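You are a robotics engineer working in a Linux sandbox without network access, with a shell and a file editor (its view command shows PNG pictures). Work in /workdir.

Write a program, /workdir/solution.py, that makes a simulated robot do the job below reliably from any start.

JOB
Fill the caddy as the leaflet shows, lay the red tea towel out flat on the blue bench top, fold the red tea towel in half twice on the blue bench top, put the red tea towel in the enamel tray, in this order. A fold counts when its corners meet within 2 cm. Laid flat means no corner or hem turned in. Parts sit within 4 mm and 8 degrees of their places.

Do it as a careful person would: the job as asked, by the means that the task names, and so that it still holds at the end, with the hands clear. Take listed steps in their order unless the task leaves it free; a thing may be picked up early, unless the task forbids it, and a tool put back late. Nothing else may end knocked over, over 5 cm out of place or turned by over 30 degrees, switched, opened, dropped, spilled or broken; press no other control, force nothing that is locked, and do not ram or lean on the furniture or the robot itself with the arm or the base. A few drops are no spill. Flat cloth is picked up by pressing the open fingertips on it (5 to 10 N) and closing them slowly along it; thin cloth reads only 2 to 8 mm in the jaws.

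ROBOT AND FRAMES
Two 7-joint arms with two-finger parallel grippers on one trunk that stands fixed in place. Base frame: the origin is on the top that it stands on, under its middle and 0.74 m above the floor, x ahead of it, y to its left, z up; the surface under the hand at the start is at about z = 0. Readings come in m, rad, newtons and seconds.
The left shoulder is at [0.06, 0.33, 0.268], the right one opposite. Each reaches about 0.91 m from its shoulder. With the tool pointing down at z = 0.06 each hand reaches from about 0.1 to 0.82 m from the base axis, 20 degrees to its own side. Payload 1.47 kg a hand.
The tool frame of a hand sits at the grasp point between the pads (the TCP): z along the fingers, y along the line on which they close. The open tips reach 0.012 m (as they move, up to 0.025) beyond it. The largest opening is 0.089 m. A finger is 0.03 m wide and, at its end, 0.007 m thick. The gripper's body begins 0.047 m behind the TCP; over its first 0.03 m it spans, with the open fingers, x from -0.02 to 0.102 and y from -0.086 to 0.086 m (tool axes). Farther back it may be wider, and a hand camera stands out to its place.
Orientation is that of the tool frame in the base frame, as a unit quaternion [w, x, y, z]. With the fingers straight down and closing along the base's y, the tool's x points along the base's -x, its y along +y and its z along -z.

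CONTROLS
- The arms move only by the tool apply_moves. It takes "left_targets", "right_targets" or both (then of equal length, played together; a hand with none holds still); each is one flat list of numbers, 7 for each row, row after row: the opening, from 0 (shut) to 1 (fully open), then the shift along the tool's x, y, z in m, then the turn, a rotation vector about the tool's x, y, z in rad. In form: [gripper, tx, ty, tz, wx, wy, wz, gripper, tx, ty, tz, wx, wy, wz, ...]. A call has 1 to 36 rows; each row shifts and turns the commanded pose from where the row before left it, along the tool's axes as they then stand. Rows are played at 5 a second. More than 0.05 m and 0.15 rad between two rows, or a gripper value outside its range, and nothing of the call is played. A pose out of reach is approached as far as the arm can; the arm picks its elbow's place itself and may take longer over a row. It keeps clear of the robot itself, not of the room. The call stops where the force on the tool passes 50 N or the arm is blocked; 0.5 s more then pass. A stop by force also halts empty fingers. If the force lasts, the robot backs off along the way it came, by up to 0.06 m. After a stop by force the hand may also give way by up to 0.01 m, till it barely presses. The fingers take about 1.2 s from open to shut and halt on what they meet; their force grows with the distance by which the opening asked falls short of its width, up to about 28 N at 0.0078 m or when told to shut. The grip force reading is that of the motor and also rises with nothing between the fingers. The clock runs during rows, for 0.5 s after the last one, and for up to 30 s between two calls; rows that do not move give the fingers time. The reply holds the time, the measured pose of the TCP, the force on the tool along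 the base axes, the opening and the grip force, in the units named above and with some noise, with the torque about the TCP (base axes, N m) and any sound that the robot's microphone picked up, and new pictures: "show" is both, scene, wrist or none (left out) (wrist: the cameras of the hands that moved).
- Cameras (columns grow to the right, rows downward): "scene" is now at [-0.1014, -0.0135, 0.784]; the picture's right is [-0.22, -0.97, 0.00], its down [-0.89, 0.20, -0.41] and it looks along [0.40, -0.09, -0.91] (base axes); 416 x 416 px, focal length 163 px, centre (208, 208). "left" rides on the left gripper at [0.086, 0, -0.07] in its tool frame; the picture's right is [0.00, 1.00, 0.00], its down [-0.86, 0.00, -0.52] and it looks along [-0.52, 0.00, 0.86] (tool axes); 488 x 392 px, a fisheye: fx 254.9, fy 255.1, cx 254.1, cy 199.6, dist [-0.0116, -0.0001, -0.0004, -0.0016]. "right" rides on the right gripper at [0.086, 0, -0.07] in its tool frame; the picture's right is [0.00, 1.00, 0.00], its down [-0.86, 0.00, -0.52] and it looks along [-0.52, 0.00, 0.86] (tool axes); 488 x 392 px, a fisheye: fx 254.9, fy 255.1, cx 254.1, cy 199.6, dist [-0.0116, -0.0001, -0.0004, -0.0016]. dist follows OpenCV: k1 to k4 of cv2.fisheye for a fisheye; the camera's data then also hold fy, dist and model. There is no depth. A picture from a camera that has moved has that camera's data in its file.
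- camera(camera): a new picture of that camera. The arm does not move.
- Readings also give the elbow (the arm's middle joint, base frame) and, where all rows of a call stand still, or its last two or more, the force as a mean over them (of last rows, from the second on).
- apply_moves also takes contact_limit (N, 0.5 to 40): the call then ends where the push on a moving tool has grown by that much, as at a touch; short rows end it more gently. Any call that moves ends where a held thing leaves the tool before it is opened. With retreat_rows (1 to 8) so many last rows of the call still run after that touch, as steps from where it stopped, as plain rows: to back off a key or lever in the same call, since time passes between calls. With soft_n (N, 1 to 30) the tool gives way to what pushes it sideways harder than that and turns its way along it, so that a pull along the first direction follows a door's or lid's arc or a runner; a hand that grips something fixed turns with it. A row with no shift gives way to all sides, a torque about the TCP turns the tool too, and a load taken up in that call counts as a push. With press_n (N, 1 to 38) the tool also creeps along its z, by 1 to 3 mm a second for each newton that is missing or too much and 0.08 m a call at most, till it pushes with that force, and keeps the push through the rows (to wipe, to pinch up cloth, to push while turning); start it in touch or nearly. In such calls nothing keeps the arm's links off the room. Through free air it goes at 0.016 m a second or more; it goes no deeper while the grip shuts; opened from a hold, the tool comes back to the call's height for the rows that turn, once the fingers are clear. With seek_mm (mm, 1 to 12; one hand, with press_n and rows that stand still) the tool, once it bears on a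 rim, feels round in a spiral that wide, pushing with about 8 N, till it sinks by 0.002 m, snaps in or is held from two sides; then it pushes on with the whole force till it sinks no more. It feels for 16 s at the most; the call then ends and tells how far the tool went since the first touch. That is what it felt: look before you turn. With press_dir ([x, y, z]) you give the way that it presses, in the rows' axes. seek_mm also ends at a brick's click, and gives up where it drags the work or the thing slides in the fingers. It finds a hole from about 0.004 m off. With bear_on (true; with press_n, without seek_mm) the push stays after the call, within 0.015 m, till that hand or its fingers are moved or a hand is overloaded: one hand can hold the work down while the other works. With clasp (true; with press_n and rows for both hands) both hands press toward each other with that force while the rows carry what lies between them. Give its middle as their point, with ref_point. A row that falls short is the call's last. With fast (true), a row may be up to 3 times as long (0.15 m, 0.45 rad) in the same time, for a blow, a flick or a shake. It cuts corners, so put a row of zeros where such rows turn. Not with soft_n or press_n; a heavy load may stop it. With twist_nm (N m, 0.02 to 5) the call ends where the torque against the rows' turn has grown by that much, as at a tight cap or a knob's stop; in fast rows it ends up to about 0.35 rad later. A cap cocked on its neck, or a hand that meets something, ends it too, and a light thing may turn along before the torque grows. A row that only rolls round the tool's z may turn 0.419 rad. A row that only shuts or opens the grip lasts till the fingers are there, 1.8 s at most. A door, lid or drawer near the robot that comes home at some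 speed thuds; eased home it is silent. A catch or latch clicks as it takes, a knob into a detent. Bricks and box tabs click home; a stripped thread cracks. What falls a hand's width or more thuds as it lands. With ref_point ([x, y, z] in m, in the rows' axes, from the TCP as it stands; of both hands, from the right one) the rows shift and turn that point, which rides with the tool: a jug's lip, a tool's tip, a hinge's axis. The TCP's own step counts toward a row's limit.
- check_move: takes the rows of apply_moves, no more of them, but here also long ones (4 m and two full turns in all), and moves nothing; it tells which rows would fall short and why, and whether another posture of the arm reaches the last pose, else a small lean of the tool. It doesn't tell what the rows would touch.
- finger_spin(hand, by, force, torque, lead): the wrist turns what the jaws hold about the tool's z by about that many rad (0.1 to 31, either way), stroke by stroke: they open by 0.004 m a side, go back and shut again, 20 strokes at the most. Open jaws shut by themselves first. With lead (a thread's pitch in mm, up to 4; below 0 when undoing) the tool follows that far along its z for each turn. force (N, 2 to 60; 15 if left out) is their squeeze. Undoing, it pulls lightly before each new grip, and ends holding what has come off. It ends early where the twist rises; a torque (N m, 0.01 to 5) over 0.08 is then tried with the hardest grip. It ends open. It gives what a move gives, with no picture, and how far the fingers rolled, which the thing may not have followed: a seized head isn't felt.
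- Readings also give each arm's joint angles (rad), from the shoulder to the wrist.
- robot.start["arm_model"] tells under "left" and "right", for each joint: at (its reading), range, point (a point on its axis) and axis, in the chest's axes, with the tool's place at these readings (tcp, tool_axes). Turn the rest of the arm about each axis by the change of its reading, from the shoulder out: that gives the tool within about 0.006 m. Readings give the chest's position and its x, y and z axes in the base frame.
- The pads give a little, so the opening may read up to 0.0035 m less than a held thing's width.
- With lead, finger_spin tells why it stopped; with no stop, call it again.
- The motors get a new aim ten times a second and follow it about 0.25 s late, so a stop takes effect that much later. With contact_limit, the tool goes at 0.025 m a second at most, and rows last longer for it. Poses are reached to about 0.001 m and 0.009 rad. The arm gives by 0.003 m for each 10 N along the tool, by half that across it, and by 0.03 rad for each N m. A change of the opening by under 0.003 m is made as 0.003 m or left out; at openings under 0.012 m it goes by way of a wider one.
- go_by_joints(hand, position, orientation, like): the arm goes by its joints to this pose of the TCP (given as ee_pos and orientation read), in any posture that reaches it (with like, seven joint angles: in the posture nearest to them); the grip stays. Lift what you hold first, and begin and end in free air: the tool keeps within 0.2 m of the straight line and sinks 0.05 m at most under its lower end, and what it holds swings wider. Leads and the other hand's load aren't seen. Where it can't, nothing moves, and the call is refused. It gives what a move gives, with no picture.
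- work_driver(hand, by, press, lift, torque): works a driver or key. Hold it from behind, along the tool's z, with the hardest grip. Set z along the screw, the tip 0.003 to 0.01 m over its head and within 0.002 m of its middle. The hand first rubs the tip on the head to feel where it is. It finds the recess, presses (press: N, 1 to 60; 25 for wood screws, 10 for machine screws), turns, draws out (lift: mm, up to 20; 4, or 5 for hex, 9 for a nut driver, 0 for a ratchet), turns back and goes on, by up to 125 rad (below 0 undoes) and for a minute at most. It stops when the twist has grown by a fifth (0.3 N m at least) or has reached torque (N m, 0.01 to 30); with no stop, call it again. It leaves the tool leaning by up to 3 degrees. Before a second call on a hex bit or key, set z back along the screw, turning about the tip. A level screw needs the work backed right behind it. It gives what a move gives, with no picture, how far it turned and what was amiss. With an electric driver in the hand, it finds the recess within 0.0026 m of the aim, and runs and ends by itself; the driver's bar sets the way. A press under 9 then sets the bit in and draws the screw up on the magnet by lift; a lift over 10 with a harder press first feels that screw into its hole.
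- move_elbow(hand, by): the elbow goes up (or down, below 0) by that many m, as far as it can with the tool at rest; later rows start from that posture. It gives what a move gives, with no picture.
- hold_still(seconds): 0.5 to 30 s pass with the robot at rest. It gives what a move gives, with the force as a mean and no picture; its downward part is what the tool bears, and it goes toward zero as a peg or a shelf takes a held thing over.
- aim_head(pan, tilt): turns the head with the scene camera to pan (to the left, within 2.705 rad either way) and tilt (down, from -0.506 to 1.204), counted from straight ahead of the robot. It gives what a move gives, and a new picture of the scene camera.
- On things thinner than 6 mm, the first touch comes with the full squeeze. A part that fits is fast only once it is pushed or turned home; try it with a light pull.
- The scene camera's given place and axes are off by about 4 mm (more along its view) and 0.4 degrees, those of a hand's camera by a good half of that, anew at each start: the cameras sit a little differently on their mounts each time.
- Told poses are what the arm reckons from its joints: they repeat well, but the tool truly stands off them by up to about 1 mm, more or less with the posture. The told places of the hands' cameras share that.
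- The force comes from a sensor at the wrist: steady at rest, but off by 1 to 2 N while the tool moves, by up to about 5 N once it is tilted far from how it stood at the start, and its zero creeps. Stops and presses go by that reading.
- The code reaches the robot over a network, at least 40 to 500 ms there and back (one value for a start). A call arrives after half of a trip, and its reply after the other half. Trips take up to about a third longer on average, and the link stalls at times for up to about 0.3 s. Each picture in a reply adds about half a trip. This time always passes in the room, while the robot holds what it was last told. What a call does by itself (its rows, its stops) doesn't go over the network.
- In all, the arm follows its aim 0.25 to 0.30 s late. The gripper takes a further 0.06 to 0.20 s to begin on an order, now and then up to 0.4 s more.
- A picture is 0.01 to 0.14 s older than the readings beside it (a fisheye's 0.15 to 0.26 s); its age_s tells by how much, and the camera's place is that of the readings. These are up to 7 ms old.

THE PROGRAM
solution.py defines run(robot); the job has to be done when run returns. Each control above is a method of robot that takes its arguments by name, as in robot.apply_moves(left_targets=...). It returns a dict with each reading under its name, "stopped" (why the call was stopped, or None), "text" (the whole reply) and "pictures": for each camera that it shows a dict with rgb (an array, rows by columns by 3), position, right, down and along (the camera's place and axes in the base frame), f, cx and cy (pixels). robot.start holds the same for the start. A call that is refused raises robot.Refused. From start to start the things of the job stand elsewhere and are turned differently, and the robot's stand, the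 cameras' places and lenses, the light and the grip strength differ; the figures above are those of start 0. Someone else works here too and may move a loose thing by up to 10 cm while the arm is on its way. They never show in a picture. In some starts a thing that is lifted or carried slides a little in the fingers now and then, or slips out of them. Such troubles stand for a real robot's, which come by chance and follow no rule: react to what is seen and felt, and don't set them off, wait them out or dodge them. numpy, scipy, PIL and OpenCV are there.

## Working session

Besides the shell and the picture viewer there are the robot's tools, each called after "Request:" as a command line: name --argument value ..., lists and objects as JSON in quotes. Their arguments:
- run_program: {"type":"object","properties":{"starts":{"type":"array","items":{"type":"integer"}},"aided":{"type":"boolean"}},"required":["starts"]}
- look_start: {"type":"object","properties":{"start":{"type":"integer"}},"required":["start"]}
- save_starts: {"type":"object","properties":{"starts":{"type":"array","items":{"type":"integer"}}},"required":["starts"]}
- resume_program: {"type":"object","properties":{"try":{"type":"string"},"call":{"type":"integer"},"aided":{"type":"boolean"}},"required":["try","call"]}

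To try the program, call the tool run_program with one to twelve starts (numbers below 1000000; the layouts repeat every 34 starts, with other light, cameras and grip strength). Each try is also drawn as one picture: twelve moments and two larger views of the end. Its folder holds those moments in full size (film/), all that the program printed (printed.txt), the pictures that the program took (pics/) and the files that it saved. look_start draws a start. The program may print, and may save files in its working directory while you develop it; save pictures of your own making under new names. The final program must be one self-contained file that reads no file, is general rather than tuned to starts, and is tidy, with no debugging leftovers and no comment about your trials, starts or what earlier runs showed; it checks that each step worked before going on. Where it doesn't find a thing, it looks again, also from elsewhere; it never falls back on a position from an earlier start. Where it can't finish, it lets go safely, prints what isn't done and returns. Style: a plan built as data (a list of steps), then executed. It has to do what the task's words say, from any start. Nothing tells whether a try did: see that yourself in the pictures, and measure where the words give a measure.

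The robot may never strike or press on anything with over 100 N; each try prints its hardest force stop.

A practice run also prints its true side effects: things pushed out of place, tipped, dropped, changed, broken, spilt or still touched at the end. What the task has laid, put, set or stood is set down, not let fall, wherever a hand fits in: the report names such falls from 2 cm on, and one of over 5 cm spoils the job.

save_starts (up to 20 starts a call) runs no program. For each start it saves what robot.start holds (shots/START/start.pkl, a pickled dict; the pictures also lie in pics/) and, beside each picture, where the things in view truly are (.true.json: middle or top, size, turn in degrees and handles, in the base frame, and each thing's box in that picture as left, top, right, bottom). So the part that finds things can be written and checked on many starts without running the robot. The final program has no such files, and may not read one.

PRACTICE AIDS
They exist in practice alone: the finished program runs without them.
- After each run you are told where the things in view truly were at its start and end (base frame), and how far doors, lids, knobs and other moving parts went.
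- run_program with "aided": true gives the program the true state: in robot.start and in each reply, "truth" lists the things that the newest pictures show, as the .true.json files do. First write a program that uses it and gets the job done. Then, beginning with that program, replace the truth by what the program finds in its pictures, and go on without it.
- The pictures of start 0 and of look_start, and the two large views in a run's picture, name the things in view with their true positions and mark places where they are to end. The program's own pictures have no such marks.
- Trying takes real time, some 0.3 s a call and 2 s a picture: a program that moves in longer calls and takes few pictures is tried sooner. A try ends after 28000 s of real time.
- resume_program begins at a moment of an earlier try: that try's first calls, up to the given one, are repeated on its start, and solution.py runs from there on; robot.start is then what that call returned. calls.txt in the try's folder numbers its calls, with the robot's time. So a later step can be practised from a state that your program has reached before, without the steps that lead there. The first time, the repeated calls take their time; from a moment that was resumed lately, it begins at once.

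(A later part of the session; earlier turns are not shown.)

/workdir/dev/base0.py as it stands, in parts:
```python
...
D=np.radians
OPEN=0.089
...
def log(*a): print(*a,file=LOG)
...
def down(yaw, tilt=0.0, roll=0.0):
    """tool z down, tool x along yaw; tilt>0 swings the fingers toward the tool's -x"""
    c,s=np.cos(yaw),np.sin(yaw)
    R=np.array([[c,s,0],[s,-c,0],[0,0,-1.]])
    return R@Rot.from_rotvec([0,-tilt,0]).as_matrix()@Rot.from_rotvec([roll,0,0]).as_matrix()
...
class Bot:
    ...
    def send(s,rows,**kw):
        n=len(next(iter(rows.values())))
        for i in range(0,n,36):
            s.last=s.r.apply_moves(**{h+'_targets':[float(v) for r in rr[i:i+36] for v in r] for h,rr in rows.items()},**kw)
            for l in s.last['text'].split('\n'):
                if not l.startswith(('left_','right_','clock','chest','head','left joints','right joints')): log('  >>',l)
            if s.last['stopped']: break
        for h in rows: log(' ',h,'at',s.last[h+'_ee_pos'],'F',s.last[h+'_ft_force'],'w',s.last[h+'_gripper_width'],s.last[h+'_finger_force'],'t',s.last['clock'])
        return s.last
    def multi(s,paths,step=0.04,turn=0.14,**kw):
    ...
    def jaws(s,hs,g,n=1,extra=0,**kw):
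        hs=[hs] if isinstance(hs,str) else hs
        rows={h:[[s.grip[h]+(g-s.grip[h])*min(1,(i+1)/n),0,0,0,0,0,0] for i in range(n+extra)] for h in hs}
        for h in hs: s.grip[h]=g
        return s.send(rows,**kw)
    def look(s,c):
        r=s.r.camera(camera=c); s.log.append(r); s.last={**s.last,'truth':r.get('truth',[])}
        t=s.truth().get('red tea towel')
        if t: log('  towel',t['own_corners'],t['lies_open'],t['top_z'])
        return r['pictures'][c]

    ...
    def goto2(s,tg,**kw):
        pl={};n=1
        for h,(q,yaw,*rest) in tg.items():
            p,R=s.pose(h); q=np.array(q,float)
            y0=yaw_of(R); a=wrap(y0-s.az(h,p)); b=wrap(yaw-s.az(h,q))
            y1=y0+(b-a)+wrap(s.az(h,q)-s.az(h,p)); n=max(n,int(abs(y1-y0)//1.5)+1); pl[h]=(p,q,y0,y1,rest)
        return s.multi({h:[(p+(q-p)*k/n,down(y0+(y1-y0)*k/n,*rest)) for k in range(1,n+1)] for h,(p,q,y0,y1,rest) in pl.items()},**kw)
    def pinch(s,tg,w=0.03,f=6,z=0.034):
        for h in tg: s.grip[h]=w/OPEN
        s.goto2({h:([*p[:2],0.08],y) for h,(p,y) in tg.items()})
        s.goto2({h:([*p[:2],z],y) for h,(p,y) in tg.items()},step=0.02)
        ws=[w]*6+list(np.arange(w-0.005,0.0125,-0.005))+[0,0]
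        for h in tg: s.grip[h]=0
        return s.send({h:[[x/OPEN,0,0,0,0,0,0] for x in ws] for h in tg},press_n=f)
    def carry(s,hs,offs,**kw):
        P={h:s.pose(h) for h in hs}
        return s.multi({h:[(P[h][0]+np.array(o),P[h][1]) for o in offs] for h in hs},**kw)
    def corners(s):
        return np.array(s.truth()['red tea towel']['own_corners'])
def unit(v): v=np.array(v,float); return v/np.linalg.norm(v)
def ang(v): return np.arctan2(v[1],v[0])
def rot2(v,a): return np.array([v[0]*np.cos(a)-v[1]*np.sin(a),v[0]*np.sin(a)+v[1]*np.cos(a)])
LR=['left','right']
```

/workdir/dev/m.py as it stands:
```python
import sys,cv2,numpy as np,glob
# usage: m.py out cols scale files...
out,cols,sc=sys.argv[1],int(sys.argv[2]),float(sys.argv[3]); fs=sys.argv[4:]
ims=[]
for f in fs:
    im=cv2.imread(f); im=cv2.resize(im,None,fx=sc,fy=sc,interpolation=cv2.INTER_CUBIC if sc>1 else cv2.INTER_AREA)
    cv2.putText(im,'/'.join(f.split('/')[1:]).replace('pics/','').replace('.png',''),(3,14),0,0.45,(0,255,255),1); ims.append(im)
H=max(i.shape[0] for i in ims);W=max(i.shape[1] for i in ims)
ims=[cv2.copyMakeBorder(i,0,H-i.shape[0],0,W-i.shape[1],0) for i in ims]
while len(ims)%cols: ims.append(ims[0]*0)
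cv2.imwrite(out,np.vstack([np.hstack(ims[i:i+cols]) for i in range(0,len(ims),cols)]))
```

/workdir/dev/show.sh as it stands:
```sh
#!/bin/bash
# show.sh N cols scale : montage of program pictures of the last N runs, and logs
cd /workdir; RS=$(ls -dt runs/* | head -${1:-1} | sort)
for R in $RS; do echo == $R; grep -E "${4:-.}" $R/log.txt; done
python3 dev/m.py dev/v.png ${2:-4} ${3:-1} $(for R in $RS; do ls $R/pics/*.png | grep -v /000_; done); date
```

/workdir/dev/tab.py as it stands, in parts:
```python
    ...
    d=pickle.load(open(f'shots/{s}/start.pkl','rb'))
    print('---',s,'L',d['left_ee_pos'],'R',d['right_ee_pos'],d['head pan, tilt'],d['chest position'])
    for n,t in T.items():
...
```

View /workdir/dev/v.png

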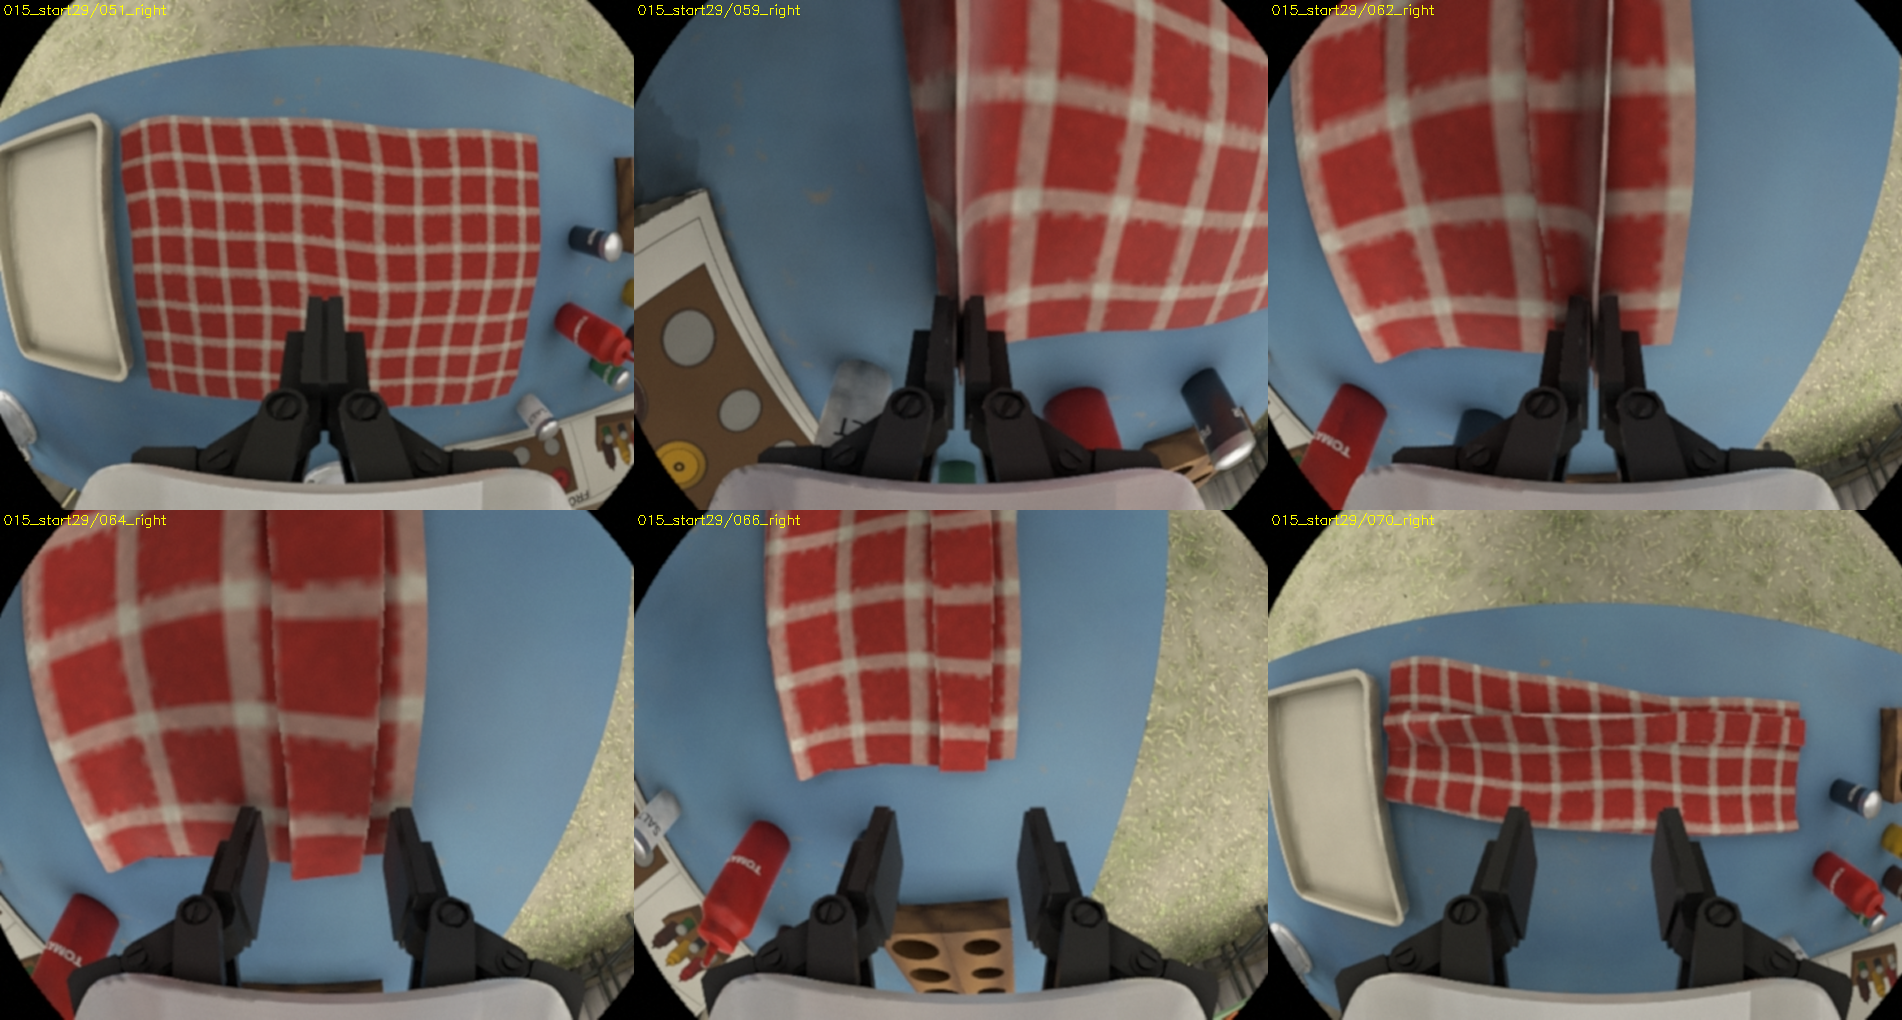

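```bash
cd /workdir; python3 - <<'E'
s=open('dev/base0.py').read()
s=s.replace("""log(' ',h,'at',s.last[h+'_ee_pos'],'F',s.last[h+'_ft_force'],'w',s.last[h+'_gripper_width'],s.last[h+'_finger_force'],'t',s.last['clock'])""","""log(' ',h,'at',s.last[h+'_ee_pos'],'F',s.last[h+'_ft_force'],'w',s.last[h+'_gripper_width'],s.last[h+'_finger_force'],'t',s.last['clock'],'elb',np.round(s.last[h+'_elbow'],2))""")
s=s.replace("""('left_','right_','clock','chest','head','left joints','right joints')""","""('left_','right_','clock','chest','head','left joints','right joints','hardest','stops so')""")
open('dev/base0.py','w').write(s)
E
cat >> dev/base1.py <<'E'
def lay(b,hs,P0,d,L,yaw,z0=0.026,n=8,pic=True):
    """hanging length L below the fingertips; P0: hand->xy above the landing line; d direction of laying"""
    pts=[(0,z0+L+0.005),(0.02,z0+L-0.012),(0.05,z0+L-0.04),(L-0.02,z0+0.025),(L,z0+0.006)]
    b.multi({h:[([*(P0[h]+s*d),z],down(yaw[h])) for s,z in pts] for h in hs},step=0.015)
def hang1(b,a=0.2,w=0.05,f=8,xe=0.32):
    c=b.corners()[:,:2]; m=c.mean(0)
    u=unit(c[0]+c[1]-c[2]-c[3]); v=rot2(u,np.pi/2)
    G={'left':m+a*u,'right':m-a*u}
    Y={'left':ang(-u if a>0.16 else u),'right':ang(u)}
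    b.goto2({h:([*G[h],0.12],Y[h]) for h in LR})
    b.pinch({h:(G[h],Y[h]) for h in LR},w=w,f=f)
    b.carry(LR,[[0,0,0.02]])
    b.look('right')
    b.multi({h:[([*G[h],0.18],down(Y[h]))] for h in LR},step=0.02)
    b.look('right'); b.look('scene')
    P0={h:G[h]+v*(m[0]-xe) for h in LR}
    lay(b,LR,P0,-v,0.125,Y)
    b.look('right')
    b.jaws(LR,0.05/OPEN,extra=1)
    b.look('right')
    b.carry(LR,[[0.0,0,0.08]],step=0.02)
    b.look('right')
    b.goto2({'left':([0.4,0.12,0.2],D(-30))})
    b.goto2({'right':([0.45,m[1],0.2],D(0),D(0))})
    b.look('right')
E
cat dev/base0.py dev/base1.py > solution.py; cat >> solution.py <<'E'
def run(robot):
    b=Bot(robot); b.look('right')
    b.goto2({'right':([0.42,-0.35,0.15],D(0),D(0))})
    hang1(b)
E
```

```text
(no output)
```

Request:
resume_program --try "runs/015_start29" --call 39 --aided true

```text
start 29: the program ran to its end; ended at 99 s after 20 calls; force stops 0; side effects: none; picture: runs/016_start29/film.png
truly, at the start (base frame, m): sauce caddy middle [0.47, -0.767, 0.017], turned 97.0 degrees; tomato sauce bottle middle [0.312, -0.599, 0.065], turned 175.0 degrees; mustard bottle middle [0.34, -0.731, 0.065], turned 67.0 degrees; relish bottle middle [0.268, -0.766, 0.065], turned -162.0 degrees; salt pot middle [0.19, -0.567, 0.035], turned 131.0 degrees; pepper pot middle [0.412, -0.597, 0.035], turned -53.0 degrees; herb pot middle [0.237, -0.688, 0.035], turned -180.0 degrees; red tea towel middle [0.381, -0.293, 0.003], its own corners [[0.452, -0.25, 0.002], [0.188, -0.098, 0.004], [0.37, -0.319, 0.002], [0.569, -0.489, 0.004]], 72% lying open; blue bench top top [0.24, -0.3, 0.0], turned 90.0 degrees; towel tray top [0.395, 0.045, 0.004], turned 90.0 degrees; enamel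 tray middle [0.395, 0.045, 0.015], turned 90.0 degrees; leaflet middle [0.049, -0.667, 0.133], turned 92.0 degrees
truly, at the end (base frame, m): sauce caddy middle [0.47, -0.767, 0.017], turned 97.0 degrees; tomato sauce bottle middle [0.312, -0.599, 0.065], turned 175.0 degrees; mustard bottle middle [0.34, -0.731, 0.065], turned 67.0 degrees; relish bottle middle [0.268, -0.766, 0.065], turned -162.0 degrees; salt pot middle [0.19, -0.567, 0.035], turned 131.0 degrees; pepper pot middle [0.412, -0.597, 0.035], turned -53.0 degrees; herb pot middle [0.237, -0.688, 0.035], turned -180.0 degrees; red tea towel middle [0.394, -0.314, 0.005], its own corners [[0.355, -0.077, 0.001], [0.333, -0.085, 0.001], [0.325, -0.539, 0.007], [0.347, -0.53, 0.001]], 46% lying open; blue bench top top [0.24, -0.3, 0.0], turned 90.0 degrees; towel tray top [0.395, 0.045, 0.004], turned 90.0 degrees; enamel tray middle [0.395, 0.045, 0.015], turned 90.0 degrees
```

```bash
cd /workdir; dev/show.sh 1 4 0.95
```

```text
== runs/016_start29
  towel [[0.529, -0.076, 0.001], [0.219, -0.081, 0.001], [0.212, -0.533, 0.001], [0.523, -0.529, 0.001]] 0.97 0.006
  right at [0.4198, -0.351, 0.1503] F [-0.1, 0.3, 0.0] w 0.0 22.3 t 70.3 elb [ 0.04 -0.31  0.56]
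  left at [0.3729, -0.1042, 0.12] F [-0.2, 0.0, 0.2] w 0.0 22.1 t 73.3 elb [0.18 0.23 0.52]
  right at [0.3675, -0.5046, 0.1207] F [-0.1, -0.3, 0.1] w 0.0 22.4 t 73.3 elb [ 0.04 -0.34  0.56]
  left at [0.3741, -0.1048, 0.0798] F [0.3, 0.2, 0.3] w 0.0503 0.1 t 74.5 elb [0.19 0.22 0.51]
  right at [0.3681, -0.5055, 0.08] F [0.0, 0.2, 0.1] w 0.0503 0.0 t 74.5 elb [ 0.08 -0.35  0.56]
  left at [0.373, -0.105, 0.0343] F [0.4, 0.3, 0.3] w 0.0503 0.1 t 75.7 elb [0.2  0.21 0.5 ]
  right at [0.3682, -0.5045, 0.0348] F [-0.3, 0.1, 0.0] w 0.0503 0.1 t 75.7 elb [ 0.12 -0.36  0.56]
  left at [0.3738, -0.1068, 0.0268] F [-0.7, -0.2, 6.5] w 0.003 12.3 t 81.6 elb [0.21 0.2  0.49]
  right at [0.3708, -0.5053, 0.0281] F [1.4, 0.7, 7.5] w 0.003 27.9 t 81.6 elb [ 0.12 -0.36  0.56]
  left at [0.3733, -0.1048, 0.0428] F [0.1, -0.5, 0.0] w 0.0022 11.0 t 83.1 elb [0.2  0.21 0.5 ]
  right at [0.3689, -0.5048, 0.0436] F [0.0, 0.8, -0.1] w 0.003 27.5 t 83.1 elb [ 0.11 -0.36  0.56]
  towel [[0.512, -0.074, 0.001], [0.247, -0.082, 0.001], [0.246, -0.541, 0.001], [0.495, -0.534, 0.001]] 0.85 0.031
  left at [0.3732, -0.1054, 0.1798] F [0.0, -0.7, 0.2] w 0.0022 11.4 t 85.2 elb [0.16 0.24 0.53]
  right at [0.3682, -0.5042, 0.1803] F [0.1, 0.5, 0.0] w 0.003 27.8 t 85.2 elb [ 0.01 -0.33  0.56]
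  towel [[0.372, -0.075, 0.017], [0.363, -0.083, 0.026], [0.361, -0.541, 0.036], [0.372, -0.533, 0.026]] 0.13 0.168
  towel [[0.377, -0.075, 0.017], [0.368, -0.083, 0.026], [0.357, -0.541, 0.036], [0.367, -0.533, 0.026]] 0.13 0.168
  left at [0.449, -0.1053, 0.0326] F [0.1, -0.6, 0.8] w 0.0022 11.5 t 89.4 elb [0.24 0.2  0.47]
  right at [0.4442, -0.5044, 0.0338] F [-0.9, 1.3, 3.3] w 0.003 28.1 t 89.4 elb [ 0.17 -0.37  0.54]
  towel [[0.355, -0.075, 0.001], [0.333, -0.083, 0.001], [0.327, -0.54, 0.006], [0.348, -0.531, 0.001]] 0.43 0.024
  left at [0.4488, -0.1051, 0.0323] F [-0.1, 0.1, 0.3] w 0.05 0.0 t 92.1 elb [0.24 0.2  0.47]
  right at [0.445, -0.5039, 0.0335] F [-0.2, 0.2, -0.1] w 0.0496 0.1 t 92.1 elb [ 0.17 -0.37  0.54]
  towel [[0.355, -0.077, 0.001], [0.333, -0.085, 0.001], [0.325, -0.539, 0.007], [0.347, -0.53, 0.001]] 0.46 0.027
  left at [0.449, -0.1058, 0.1132] F [0.4, 0.1, 0.5] w 0.05 0.1 t 93.8 elb [0.21 0.22 0.5 ]
  right at [0.4429, -0.5055, 0.1131] F [-0.3, 0.0, -0.1] w 0.0496 0.1 t 93.8 elb [ 0.11 -0.35  0.56]
  towel [[0.355, -0.077, 0.001], [0.333, -0.085, 0.001], [0.325, -0.539, 0.007], [0.347, -0.53, 0.001]] 0.46 0.027
  left at [0.4006, 0.1207, 0.1993] F [0.3, -0.1, 0.5] w 0.05 0.0 t 96.2 elb [0.05 0.32 0.57]
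  right at [0.4505, -0.3043, 0.1991] F [-0.1, 0.1, 0.0] w 0.0496 0.0 t 99.3 elb [ 0.04 -0.32  0.56]
  towel [[0.355, -0.077, 0.001], [0.333, -0.085, 0.001], [0.325, -0.539, 0.007], [0.347, -0.53, 0.001]] 0.46 0.027
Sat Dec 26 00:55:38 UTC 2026
```

View /workdir/dev/v.png

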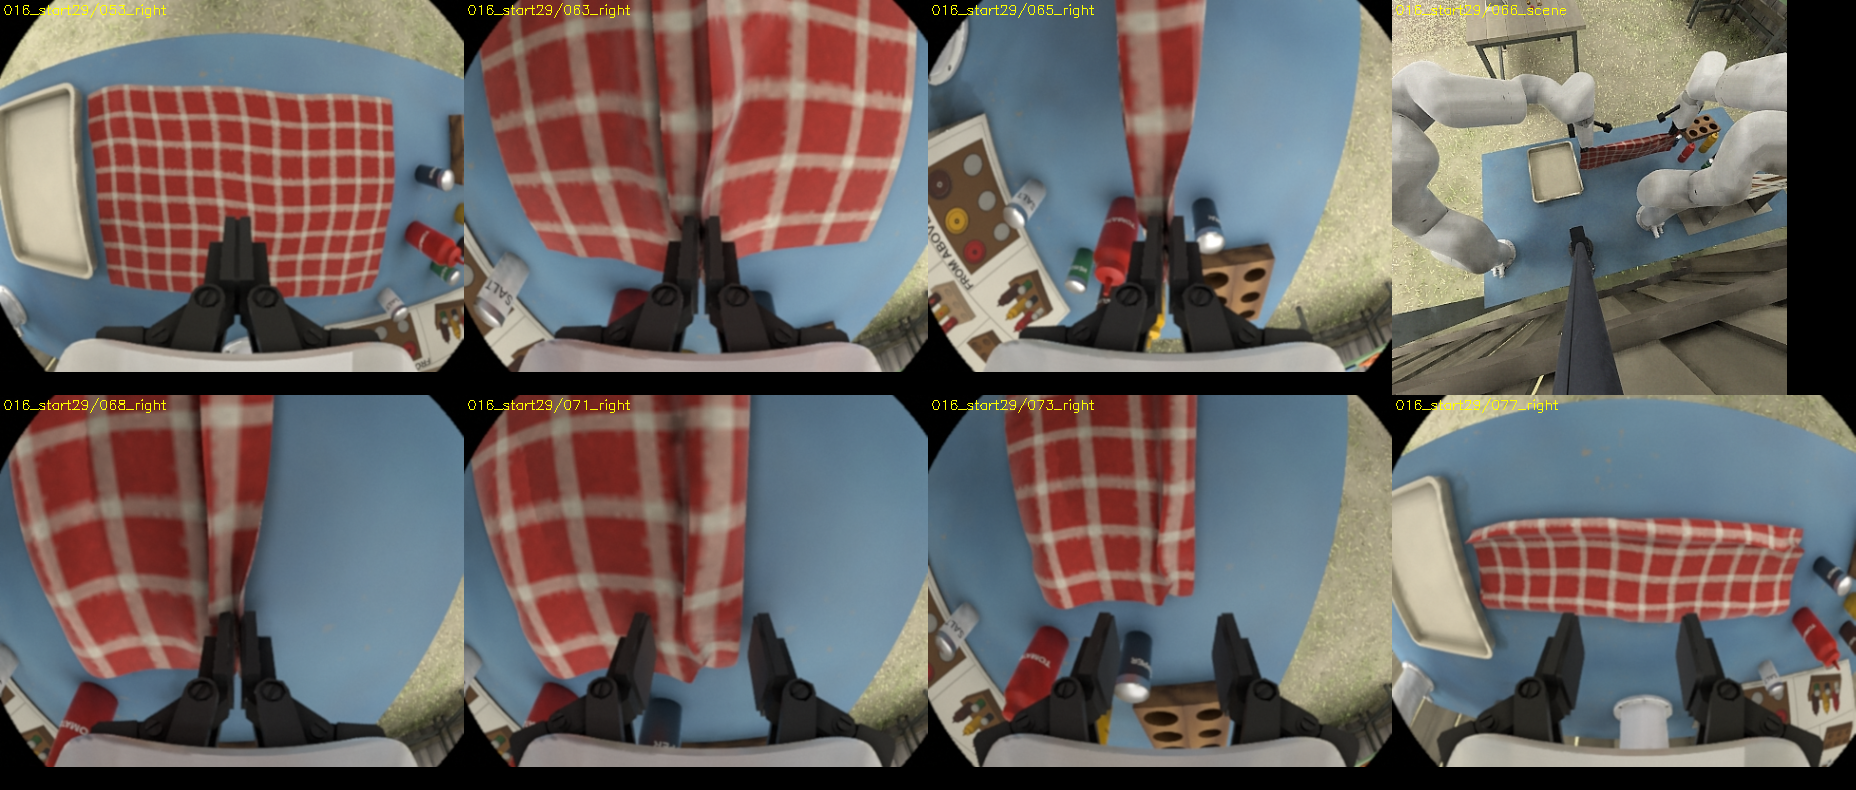

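```bash
cd /workdir; cat runs/015_start29/pics/066_right.json; echo; cat > dev/rect.py <<'E'
import numpy as np, cv2, json, sys
def load(f):
    j=json.load(open(f.replace('.png','.json'))); j['rgb']=cv2.imread(f)[:,:,::-1].copy(); return j
def project(pic,P):
    d=np.asarray(P,float)-pic['position']
    x,y,z=d@np.array(pic['right']),d@np.array(pic['down']),d@np.array(pic['along'])
    if pic.get('model')=='fisheye' or len(pic.get('dist',[]))==4:
        r=np.hypot(x,y)+1e-12; t=np.arctan2(r,z); k=pic['dist']
        s=t*(1+k[0]*t**2+k[1]*t**4+k[2]*t**6+k[3]*t**8)/r
    else: s=1/z
    return np.stack([pic['cx']+pic['f']*x*s,pic['cy']+pic.get('fy',pic['f'])*y*s],-1)
def ortho(pic,x0,x1,y0,y1,z=0,res=0.001):
    X,Y=np.meshgrid(np.arange(x1,x0,-res),np.arange(y1,y0,-res),indexing='ij')
    uv=project(pic,np.stack([X,Y,np.full_like(X,z)],-1)).astype(np.float32)
    return cv2.remap(pic['rgb'],uv[...,0],uv[...,1],cv2.INTER_CUBIC)
if __name__=='__main__':
    x0,x1,y0,y1,z,res=map(float,sys.argv[1:7]); cols=int(sys.argv[7]); ims=[]
    for f in sys.argv[8:]:
        im=ortho(load(f),x0,x1,y0,y1,z,res)[:,:,::-1].copy()
        for x in np.arange(np.ceil(x0/.05)*.05,x1,.05):
            r=int((x1-x)/res); cv2.line(im,(0,r),(12,r),(0,255,255)); cv2.putText(im,'%.2f'%x,(14,r+4),0,0.35,(0,255,255))
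        for y in np.arange(np.ceil(y0/.05)*.05,y1,.05):
            c=int((y1-y)/res); cv2.line(im,(c,im.shape[0]-12),(c,im.shape[0]),(0,255,255)); cv2.putText(im,'%.2f'%y,(c-15,im.shape[0]-14),0,0.35,(0,255,255))
        cv2.putText(im,f.split('/')[-3]+'/'+f.split('/')[-1],(60,12),0,0.4,(0,255,255)); ims.append(im)
    while len(ims)%cols: ims.append(ims[0]*0)
    cv2.imwrite('/workdir/dev/v.png',np.vstack([np.hstack(ims[i:i+cols]) for i in range(0,len(ims),cols)]))
E
python3 dev/rect.py 0.19 0.58 -0.58 -0.03 0.003 0.0008 2 runs/015_start29/pics/051_right.png runs/015_start29/pics/066_right.png runs/016_start29/pics/073_right.png runs/016_start29/pics/077_right.png
```

```text
{"position": [0.4782, -0.421, 0.1818], "right": [0.9999, -0.0128, -0.0033], "down": [-0.0092, -0.856, 0.5169], "along": [-0.0095, -0.5168, -0.8561], "f": 254.9, "cx": 254.1, "cy": 199.6, "fy": 255.1, "dist": [-0.0116, -0.0001, -0.0004, -0.0016], "model": "fisheye", "age_s": 0.187}
```

View /workdir/dev/v.png

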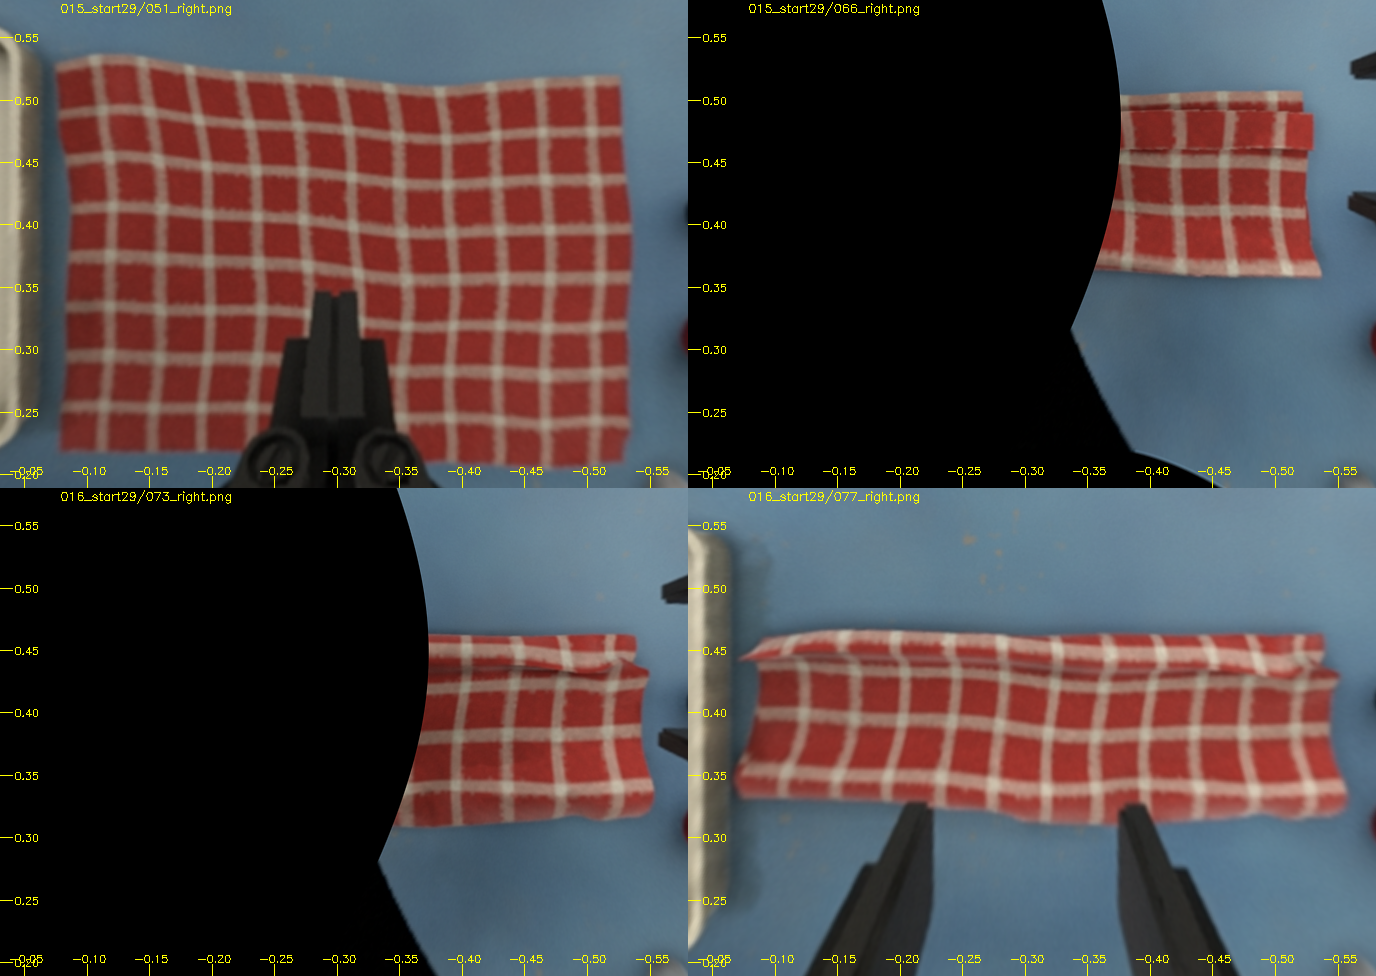

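```bash
cd /workdir; cat >> dev/base1.py <<'E'
def rolled(yaw,d,rho):
    """fingers swing back against direction d"""
    return Rot.from_rotvec(rho*np.array([-d[1],d[0],0])).as_matrix()@down(yaw)
def lay(b,hs,P1,d,L,yaw,drag=0.05,rho=0,zend=0.034,z0=0.026,step=0.015):
    """P1: hand->xy at the end"""
    T=L+drag
    b.multi({h:[([*(P1[h]-T*d),z0+L+0.02],down(yaw[h]))] for h in hs},step=0.025)
    pts=[(0.03,z0+L-0.02,0),(0.065,z0+L-0.05,0.3),(T-0.04,zend+0.015,1),(T,zend,1)]
    b.multi({h:[([*(P1[h]-(T-s)*d),z],rolled(yaw[h],d,rho*k)) for s,z,k in pts] for h in hs},step=step)
def hang1(b,a=0.2,w=0.05,f=8,xe=0.48,bias=0,sg=1,**kw):
    c=b.corners()[:,:2]; m=c.mean(0)
    u=unit(c[0]+c[1]-c[2]-c[3]); v=rot2(u,np.pi/2)
    G={'left':m+a*u+bias*v,'right':m-a*u+bias*v}
    Y={'left':ang(-u if a>0.16 else u),'right':ang(u)}
    b.goto2({h:([*G[h],0.12],Y[h]) for h in LR})
    b.pinch({h:(G[h],Y[h]) for h in LR},w=w,f=f)
    b.carry(LR,[[0,0,0.02]])
    b.multi({h:[([*G[h],0.18],down(Y[h]))] for h in LR},step=0.02)
    b.look('right')
    P1={h:G[h]+v*(G[h][0]-xe)*0+v*(m[0]-xe) for h in LR}
    lay(b,LR,P1,-v*sg,0.135,Y,**kw)
    b.look('right')
    b.jaws(LR,0.04/OPEN,extra=1)
    b.carry(LR,[[0.03*sg,0,0.01],[0.03*sg,0,0.08]],step=0.02)
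    b.look('right')
    b.goto2({'left':([0.4,0.12,0.2],D(-30))})
    b.goto2({'right':([0.42,m[1],0.2],D(0),D(0))})
    b.look('right')
E
cat > dev/mk.sh <<'E'
#!/bin/bash
# mk.sh 'body lines'
cd /workdir; cat dev/base0.py dev/base1.py > solution.py
{ echo 'def run(robot):'; echo '    b=Bot(robot); b.look("right")'; for l in "$@"; do echo "    $l"; done; } >> solution.py
E
chmod +x dev/mk.sh; dev/mk.sh "hang1(b,xe=0.48)"
```

```text
(no output)
```

Request:
resume_program --try "runs/016_start29" --call 41 --aided true

```text
start 29: the program ran to its end; ended at 104 s after 17 calls; force stops 0; side effects: none; picture: runs/017_start29/film.png
truly, at the start (base frame, m): sauce caddy middle [0.47, -0.767, 0.017], turned 97.0 degrees; tomato sauce bottle middle [0.312, -0.599, 0.065], turned 175.0 degrees; mustard bottle middle [0.34, -0.731, 0.065], turned 67.0 degrees; relish bottle middle [0.268, -0.766, 0.065], turned -162.0 degrees; salt pot middle [0.19, -0.567, 0.035], turned 131.0 degrees; pepper pot middle [0.412, -0.597, 0.035], turned -53.0 degrees; herb pot middle [0.237, -0.688, 0.035], turned -180.0 degrees; red tea towel middle [0.381, -0.293, 0.003], its own corners [[0.452, -0.25, 0.002], [0.188, -0.098, 0.004], [0.37, -0.319, 0.002], [0.569, -0.489, 0.004]], 72% lying open; blue bench top top [0.24, -0.3, 0.0], turned 90.0 degrees; towel tray top [0.395, 0.045, 0.004], turned 90.0 degrees; enamel tray middle [0.395, 0.045, 0.015], turned 90.0 degrees; leaflet middle [0.049, -0.667, 0.133], turned 92.0 degrees
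truly, at the end (base frame, m): sauce caddy middle [0.47, -0.767, 0.017], turned 97.0 degrees; tomato sauce bottle middle [0.312, -0.599, 0.065], turned 175.0 degrees; mustard bottle middle [0.34, -0.731, 0.065], turned 67.0 degrees; relish bottle middle [0.268, -0.766, 0.065], turned -162.0 degrees; salt pot middle [0.19, -0.567, 0.035], turned 131.0 degrees; pepper pot middle [0.412, -0.597, 0.035], turned -53.0 degrees; herb pot middle [0.237, -0.688, 0.035], turned -180.0 degrees; red tea towel middle [0.411, -0.311, 0.002], its own corners [[0.331, -0.076, 0.001], [0.356, -0.076, 0.002], [0.34, -0.534, 0.003], [0.34, -0.533, 0.001]], 52% lying open; blue bench top top [0.24, -0.3, 0.0], turned 90.0 degrees; towel tray top [0.395, 0.045, 0.004], turned 90.0 degrees; enamel tray middle [0.395, 0.045, 0.015], turned 90.0 degrees
```

```bash
cd /workdir; dev/mk.sh "hang1(b,xe=0.33,sg=-1,rho=D(45),zend=0.048)"
```

```text
(no output)
```

Request:
resume_program --try "runs/016_start29" --call 41 --aided true

```text
start 29: the program ran to its end; ended at 104 s after 17 calls; force stops 0; side effects: none; picture: runs/018_start29/film.png
truly, at the start (base frame, m): sauce caddy middle [0.47, -0.767, 0.017], turned 97.0 degrees; tomato sauce bottle middle [0.312, -0.599, 0.065], turned 175.0 degrees; mustard bottle middle [0.34, -0.731, 0.065], turned 67.0 degrees; relish bottle middle [0.268, -0.766, 0.065], turned -162.0 degrees; salt pot middle [0.19, -0.567, 0.035], turned 131.0 degrees; pepper pot middle [0.412, -0.597, 0.035], turned -53.0 degrees; herb pot middle [0.237, -0.688, 0.035], turned -180.0 degrees; red tea towel middle [0.381, -0.293, 0.003], its own corners [[0.452, -0.25, 0.002], [0.188, -0.098, 0.004], [0.37, -0.319, 0.002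], [0.569, -0.489, 0.004]], 72% lying open; blue bench top top [0.24, -0.3, 0.0], turned 90.0 degrees; towel tray top [0.395, 0.045, 0.004], turned 90.0 degrees; enamel tray middle [0.395, 0.045, 0.015], turned 90.0 degrees; leaflet middle [0.049, -0.667, 0.133], turned 92.0 degrees
truly, at the end (base frame, m): sauce caddy middle [0.47, -0.767, 0.017], turned 97.0 degrees; tomato sauce bottle middle [0.312, -0.599, 0.065], turned 175.0 degrees; mustard bottle middle [0.34, -0.731, 0.065], turned 67.0 degrees; relish bottle middle [0.268, -0.766, 0.065], turned -162.0 degrees; salt pot middle [0.19, -0.567, 0.035], turned 131.0 degrees; pepper pot middle [0.412, -0.597, 0.035], turned -53.0 degrees; herb pot middle [0.237, -0.688, 0.035], turned -180.0 degrees; red tea towel middle [0.408, -0.308, 0.002], its own corners [[0.486, -0.069, 0.001], [0.468, -0.076, 0.001], [0.473, -0.536, 0.001], [0.483, -0.528, 0.003]], 52% lying open; blue bench top top [0.24, -0.3, 0.0], turned 90.0 degrees; towel tray top [0.395, 0.045, 0.004], turned 90.0 degrees; enamel tray middle [0.395, 0.045, 0.015], turned 90.0 degrees
```

```bash
cd /workdir; dev/show.sh 2 5 0.75 'towel|>>|w 0.00[1-9]'; head -3 runs/016_start29/calls.txt; sed -n 38,44p runs/016_start29/calls.txt
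```

```text
== runs/017_start29
  towel [[0.529, -0.076, 0.001], [0.219, -0.081, 0.001], [0.212, -0.533, 0.001], [0.523, -0.529, 0.001]] 0.97 0.006
  left at [0.3742, -0.106, 0.0266] F [-0.7, -0.3, 7.1] w 0.003 9.7 t 85.4 elb [0.21 0.2  0.49]
  right at [0.3688, -0.506, 0.026] F [-2.0, -0.5, 7.4] w 0.0022 28.0 t 85.4 elb [ 0.13 -0.36  0.56]
  left at [0.3735, -0.1043, 0.0424] F [0.4, 0.1, 0.5] w 0.003 9.8 t 86.9 elb [0.2  0.21 0.5 ]
  right at [0.3688, -0.5059, 0.0423] F [-0.1, 0.2, -0.3] w 0.0022 28.0 t 86.9 elb [ 0.11 -0.36  0.56]
  left at [0.3737, -0.1049, 0.1796] F [0.3, -0.3, 0.4] w 0.003 9.7 t 88.9 elb [0.16 0.24 0.54]
  right at [0.3682, -0.5043, 0.18] F [0.0, 0.1, -0.1] w 0.0022 27.8 t 88.9 elb [ 0.01 -0.33  0.56]
  towel [[0.397, -0.076, 0.005], [0.37, -0.075, 0.027], [0.335, -0.523, 0.019], [0.364, -0.531, 0.011]] 0.14 0.17
  left at [0.2977, -0.1047, 0.1811] F [0.4, 0.1, 0.3] w 0.003 9.3 t 90.4 elb [0.12 0.26 0.55]
  right at [0.2918, -0.5034, 0.1805] F [0.0, 0.2, -0.3] w 0.0022 27.8 t 90.4 elb [-0.06 -0.3   0.54]
  left at [0.4832, -0.1067, 0.0335] F [0.0, 0.0, 0.6] w 0.003 9.9 t 94.6 elb [0.25 0.2  0.45]
  right at [0.478, -0.5066, 0.035] F [-0.2, 0.1, 0.2] w 0.0022 28.1 t 94.6 elb [ 0.19 -0.37  0.53]
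  towel [[0.332, -0.076, 0.001], [0.356, -0.076, 0.002], [0.34, -0.534, 0.003], [0.34, -0.533, 0.001]] 0.5 0.025
  towel [[0.331, -0.076, 0.001], [0.356, -0.076, 0.002], [0.34, -0.534, 0.003], [0.34, -0.533, 0.001]] 0.52 0.017
  towel [[0.331, -0.076, 0.001], [0.356, -0.076, 0.002], [0.34, -0.534, 0.003], [0.34, -0.533, 0.001]] 0.52 0.017
== runs/018_start29
  towel [[0.529, -0.076, 0.001], [0.219, -0.081, 0.001], [0.212, -0.533, 0.001], [0.523, -0.529, 0.001]] 0.97 0.006
  left at [0.3743, -0.107, 0.0283] F [-0.2, -0.4, 6.4] w 0.003 13.3 t 81.4 elb [0.21 0.2  0.49]
  right at [0.3687, -0.506, 0.0261] F [-1.7, -0.6, 7.0] w 0.0022 28.1 t 81.4 elb [ 0.13 -0.36  0.56]
  left at [0.3736, -0.1052, 0.0445] F [0.4, 0.0, 0.4] w 0.003 13.1 t 83.0 elb [0.2  0.21 0.5 ]
  right at [0.3683, -0.5052, 0.0422] F [-0.1, 0.2, -0.2] w 0.0022 27.5 t 83.0 elb [ 0.11 -0.36  0.56]
  left at [0.3739, -0.1048, 0.18] F [0.3, 0.3, 0.1] w 0.003 14.0 t 84.9 elb [0.16 0.24 0.54]
  right at [0.3673, -0.5055, 0.1804] F [0.1, 0.2, -0.1] w 0.0022 27.7 t 84.9 elb [ 0.01 -0.33  0.56]
  towel [[0.39, -0.07, 0.021], [0.362, -0.074, 0.027], [0.335, -0.522, 0.019], [0.374, -0.526, 0.011]] 0.13 0.171
  left at [0.5182, -0.1061, 0.1807] F [0.3, 0.0, 0.1] w 0.003 14.2 t 87.6 elb [0.24 0.21 0.48]
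  right at [0.511, -0.5074, 0.182] F [-0.3, 0.3, -0.3] w 0.0022 27.8 t 87.6 elb [ 0.14 -0.36  0.55]
  left at [0.3329, -0.1046, 0.0483] F [0.9, 0.1, -0.3] w 0.0022 12.6 t 92.7 elb [0.12 0.18 0.52]
  right at [0.328, -0.5023, 0.0474] F [-0.1, 0.2, -0.9] w 0.0022 27.6 t 92.7 elb [-0.1  -0.5   0.45]
  towel [[0.486, -0.068, 0.001], [0.467, -0.076, 0.001], [0.473, -0.536, 0.001], [0.483, -0.529, 0.003]] 0.5 0.041
  >> the right forearm leant on something, up to 15 N
  towel [[0.486, -0.069, 0.001], [0.468, -0.076, 0.001], [0.473, -0.536, 0.001], [0.483, -0.528, 0.003]] 0.52 0.018
  towel [[0.486, -0.069, 0.001], [0.468, -0.076, 0.001], [0.473, -0.536, 0.001], [0.483, -0.528, 0.003]] 0.52 0.018
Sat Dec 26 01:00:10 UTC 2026
1 0.8 s apply_moves
2 6.4 s apply_moves
3 8.4 s apply_moves
38 66.2 s apply_moves
39 68.2 s apply_moves
40 68.2 s camera
41 70.3 s apply_moves
42 73.3 s apply_moves
43 74.5 s apply_moves
44 75.7 s apply_moves
```

View /workdir/dev/v.png

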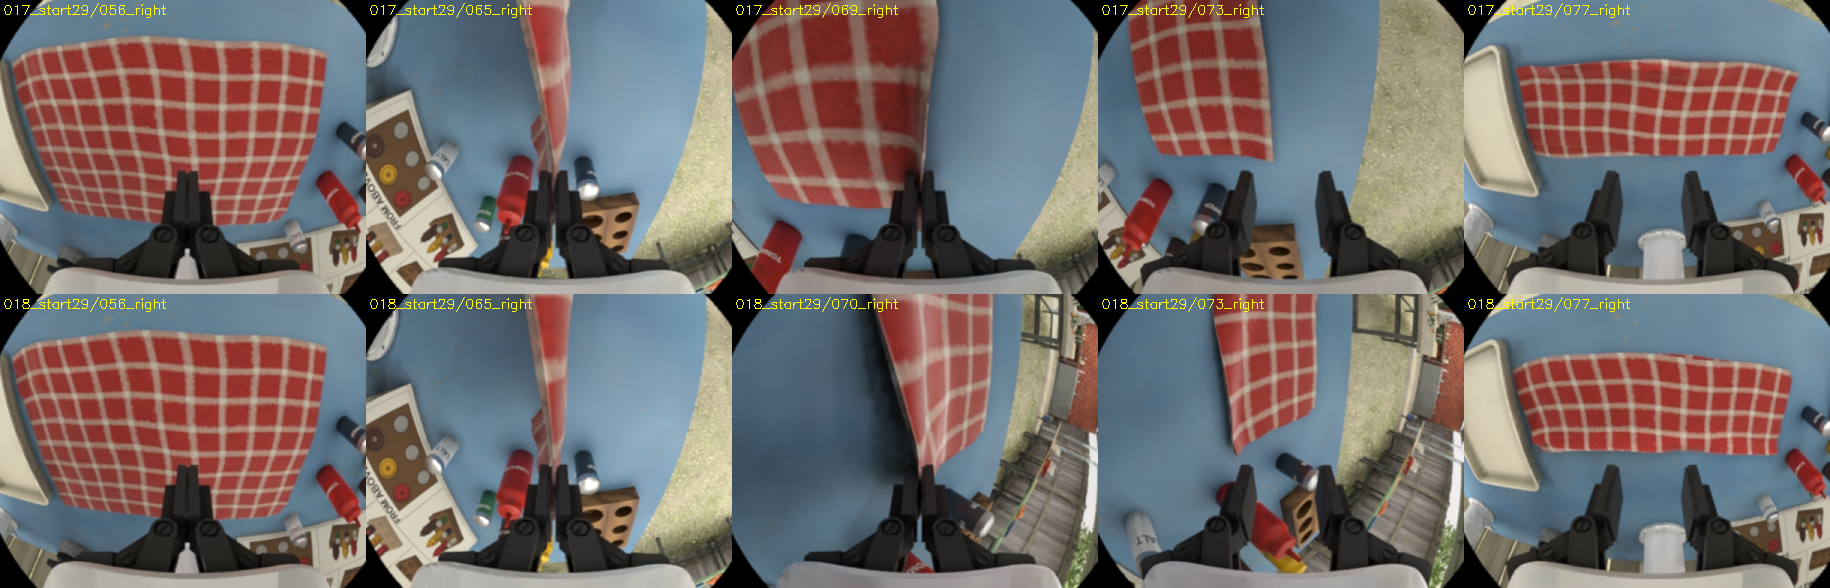

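```bash
cd /workdir; dev/mk.sh "b.grip['left']=1; b.goto2({'left':([0.374,0.05,0.15],D(90),D(45))}); b.goto2({'left':([0.374,0.0,0.075],D(90),D(45))})" \
"for x,w in ((0.374,0.05),(0.36,0.05),(0.388,0.05),(0.374,0.07)):" \
"    b.goto2({'right':([x,-0.1,0.1],D(-90))}); b.pinch({'right':([x,-0.1],D(-90))},w=w,f=8); b.look('left'); b.carry(['right'],[[0,0,0.04]]); b.look('left'); b.carry(['right'],[[0,0,-0.034]]); b.jaws('right',0.06/OPEN,extra=1); b.carry(['right'],[[0,0,0.05]]); b.look('right')" \
"    slide(b,{'right':([np.array([x+0.03,-0.1]),np.array([x+0.04,-0.1])],[D(-90)]*2)})"
```

```text
(no output)
```

Request:
resume_program --try "runs/016_start29" --call 41 --aided true

```text
start 29: the program ran to its end; ended at 168 s after 63 calls; force stops 0; side effects: none; picture: runs/019_start29/film.png
truly, at the start (base frame, m): sauce caddy middle [0.47, -0.767, 0.017], turned 97.0 degrees; tomato sauce bottle middle [0.312, -0.599, 0.065], turned 175.0 degrees; mustard bottle middle [0.34, -0.731, 0.065], turned 67.0 degrees; relish bottle middle [0.268, -0.766, 0.065], turned -162.0 degrees; salt pot middle [0.19, -0.567, 0.035], turned 131.0 degrees; pepper pot middle [0.412, -0.597, 0.035], turned -53.0 degrees; herb pot middle [0.237, -0.688, 0.035], turned -180.0 degrees; red tea towel middle [0.381, -0.293, 0.003], its own corners [[0.452, -0.25, 0.002], [0.188, -0.098, 0.004], [0.37, -0.319, 0.002], [0.569, -0.489, 0.004]], 72% lying open; blue bench top top [0.24, -0.3, 0.0], turned 90.0 degrees; towel tray top [0.395, 0.045, 0.004], turned 90.0 degrees; enamel tray middle [0.395, 0.045, 0.015], turned 90.0 degrees; leaflet middle [0.049, -0.667, 0.133], turned 92.0 degrees
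truly, at the end (base frame, m): sauce caddy middle [0.47, -0.767, 0.017], turned 97.0 degrees; tomato sauce bottle middle [0.312, -0.599, 0.065], turned 175.0 degrees; relish bottle middle [0.268, -0.766, 0.065], turned -162.0 degrees; salt pot middle [0.19, -0.567, 0.035], turned 131.0 degrees; pepper pot middle [0.412, -0.597, 0.035], turned -53.0 degrees; herb pot middle [0.237, -0.688, 0.035], turned -180.0 degrees; red tea towel middle [0.383, -0.286, 0.003], its own corners [[0.521, -0.068, 0.002], [0.299, -0.068, 0.001], [0.204, -0.487, 0.001], [0.518, -0.511, 0.001]], 85% lying open; blue bench top top [0.24, -0.3, 0.0], turned 90.0 degrees; towel tray top [0.395, 0.045, 0.004], turned 90.0 degrees; enamel tray middle [0.395, 0.045, 0.015], turned 90.0 degrees
```

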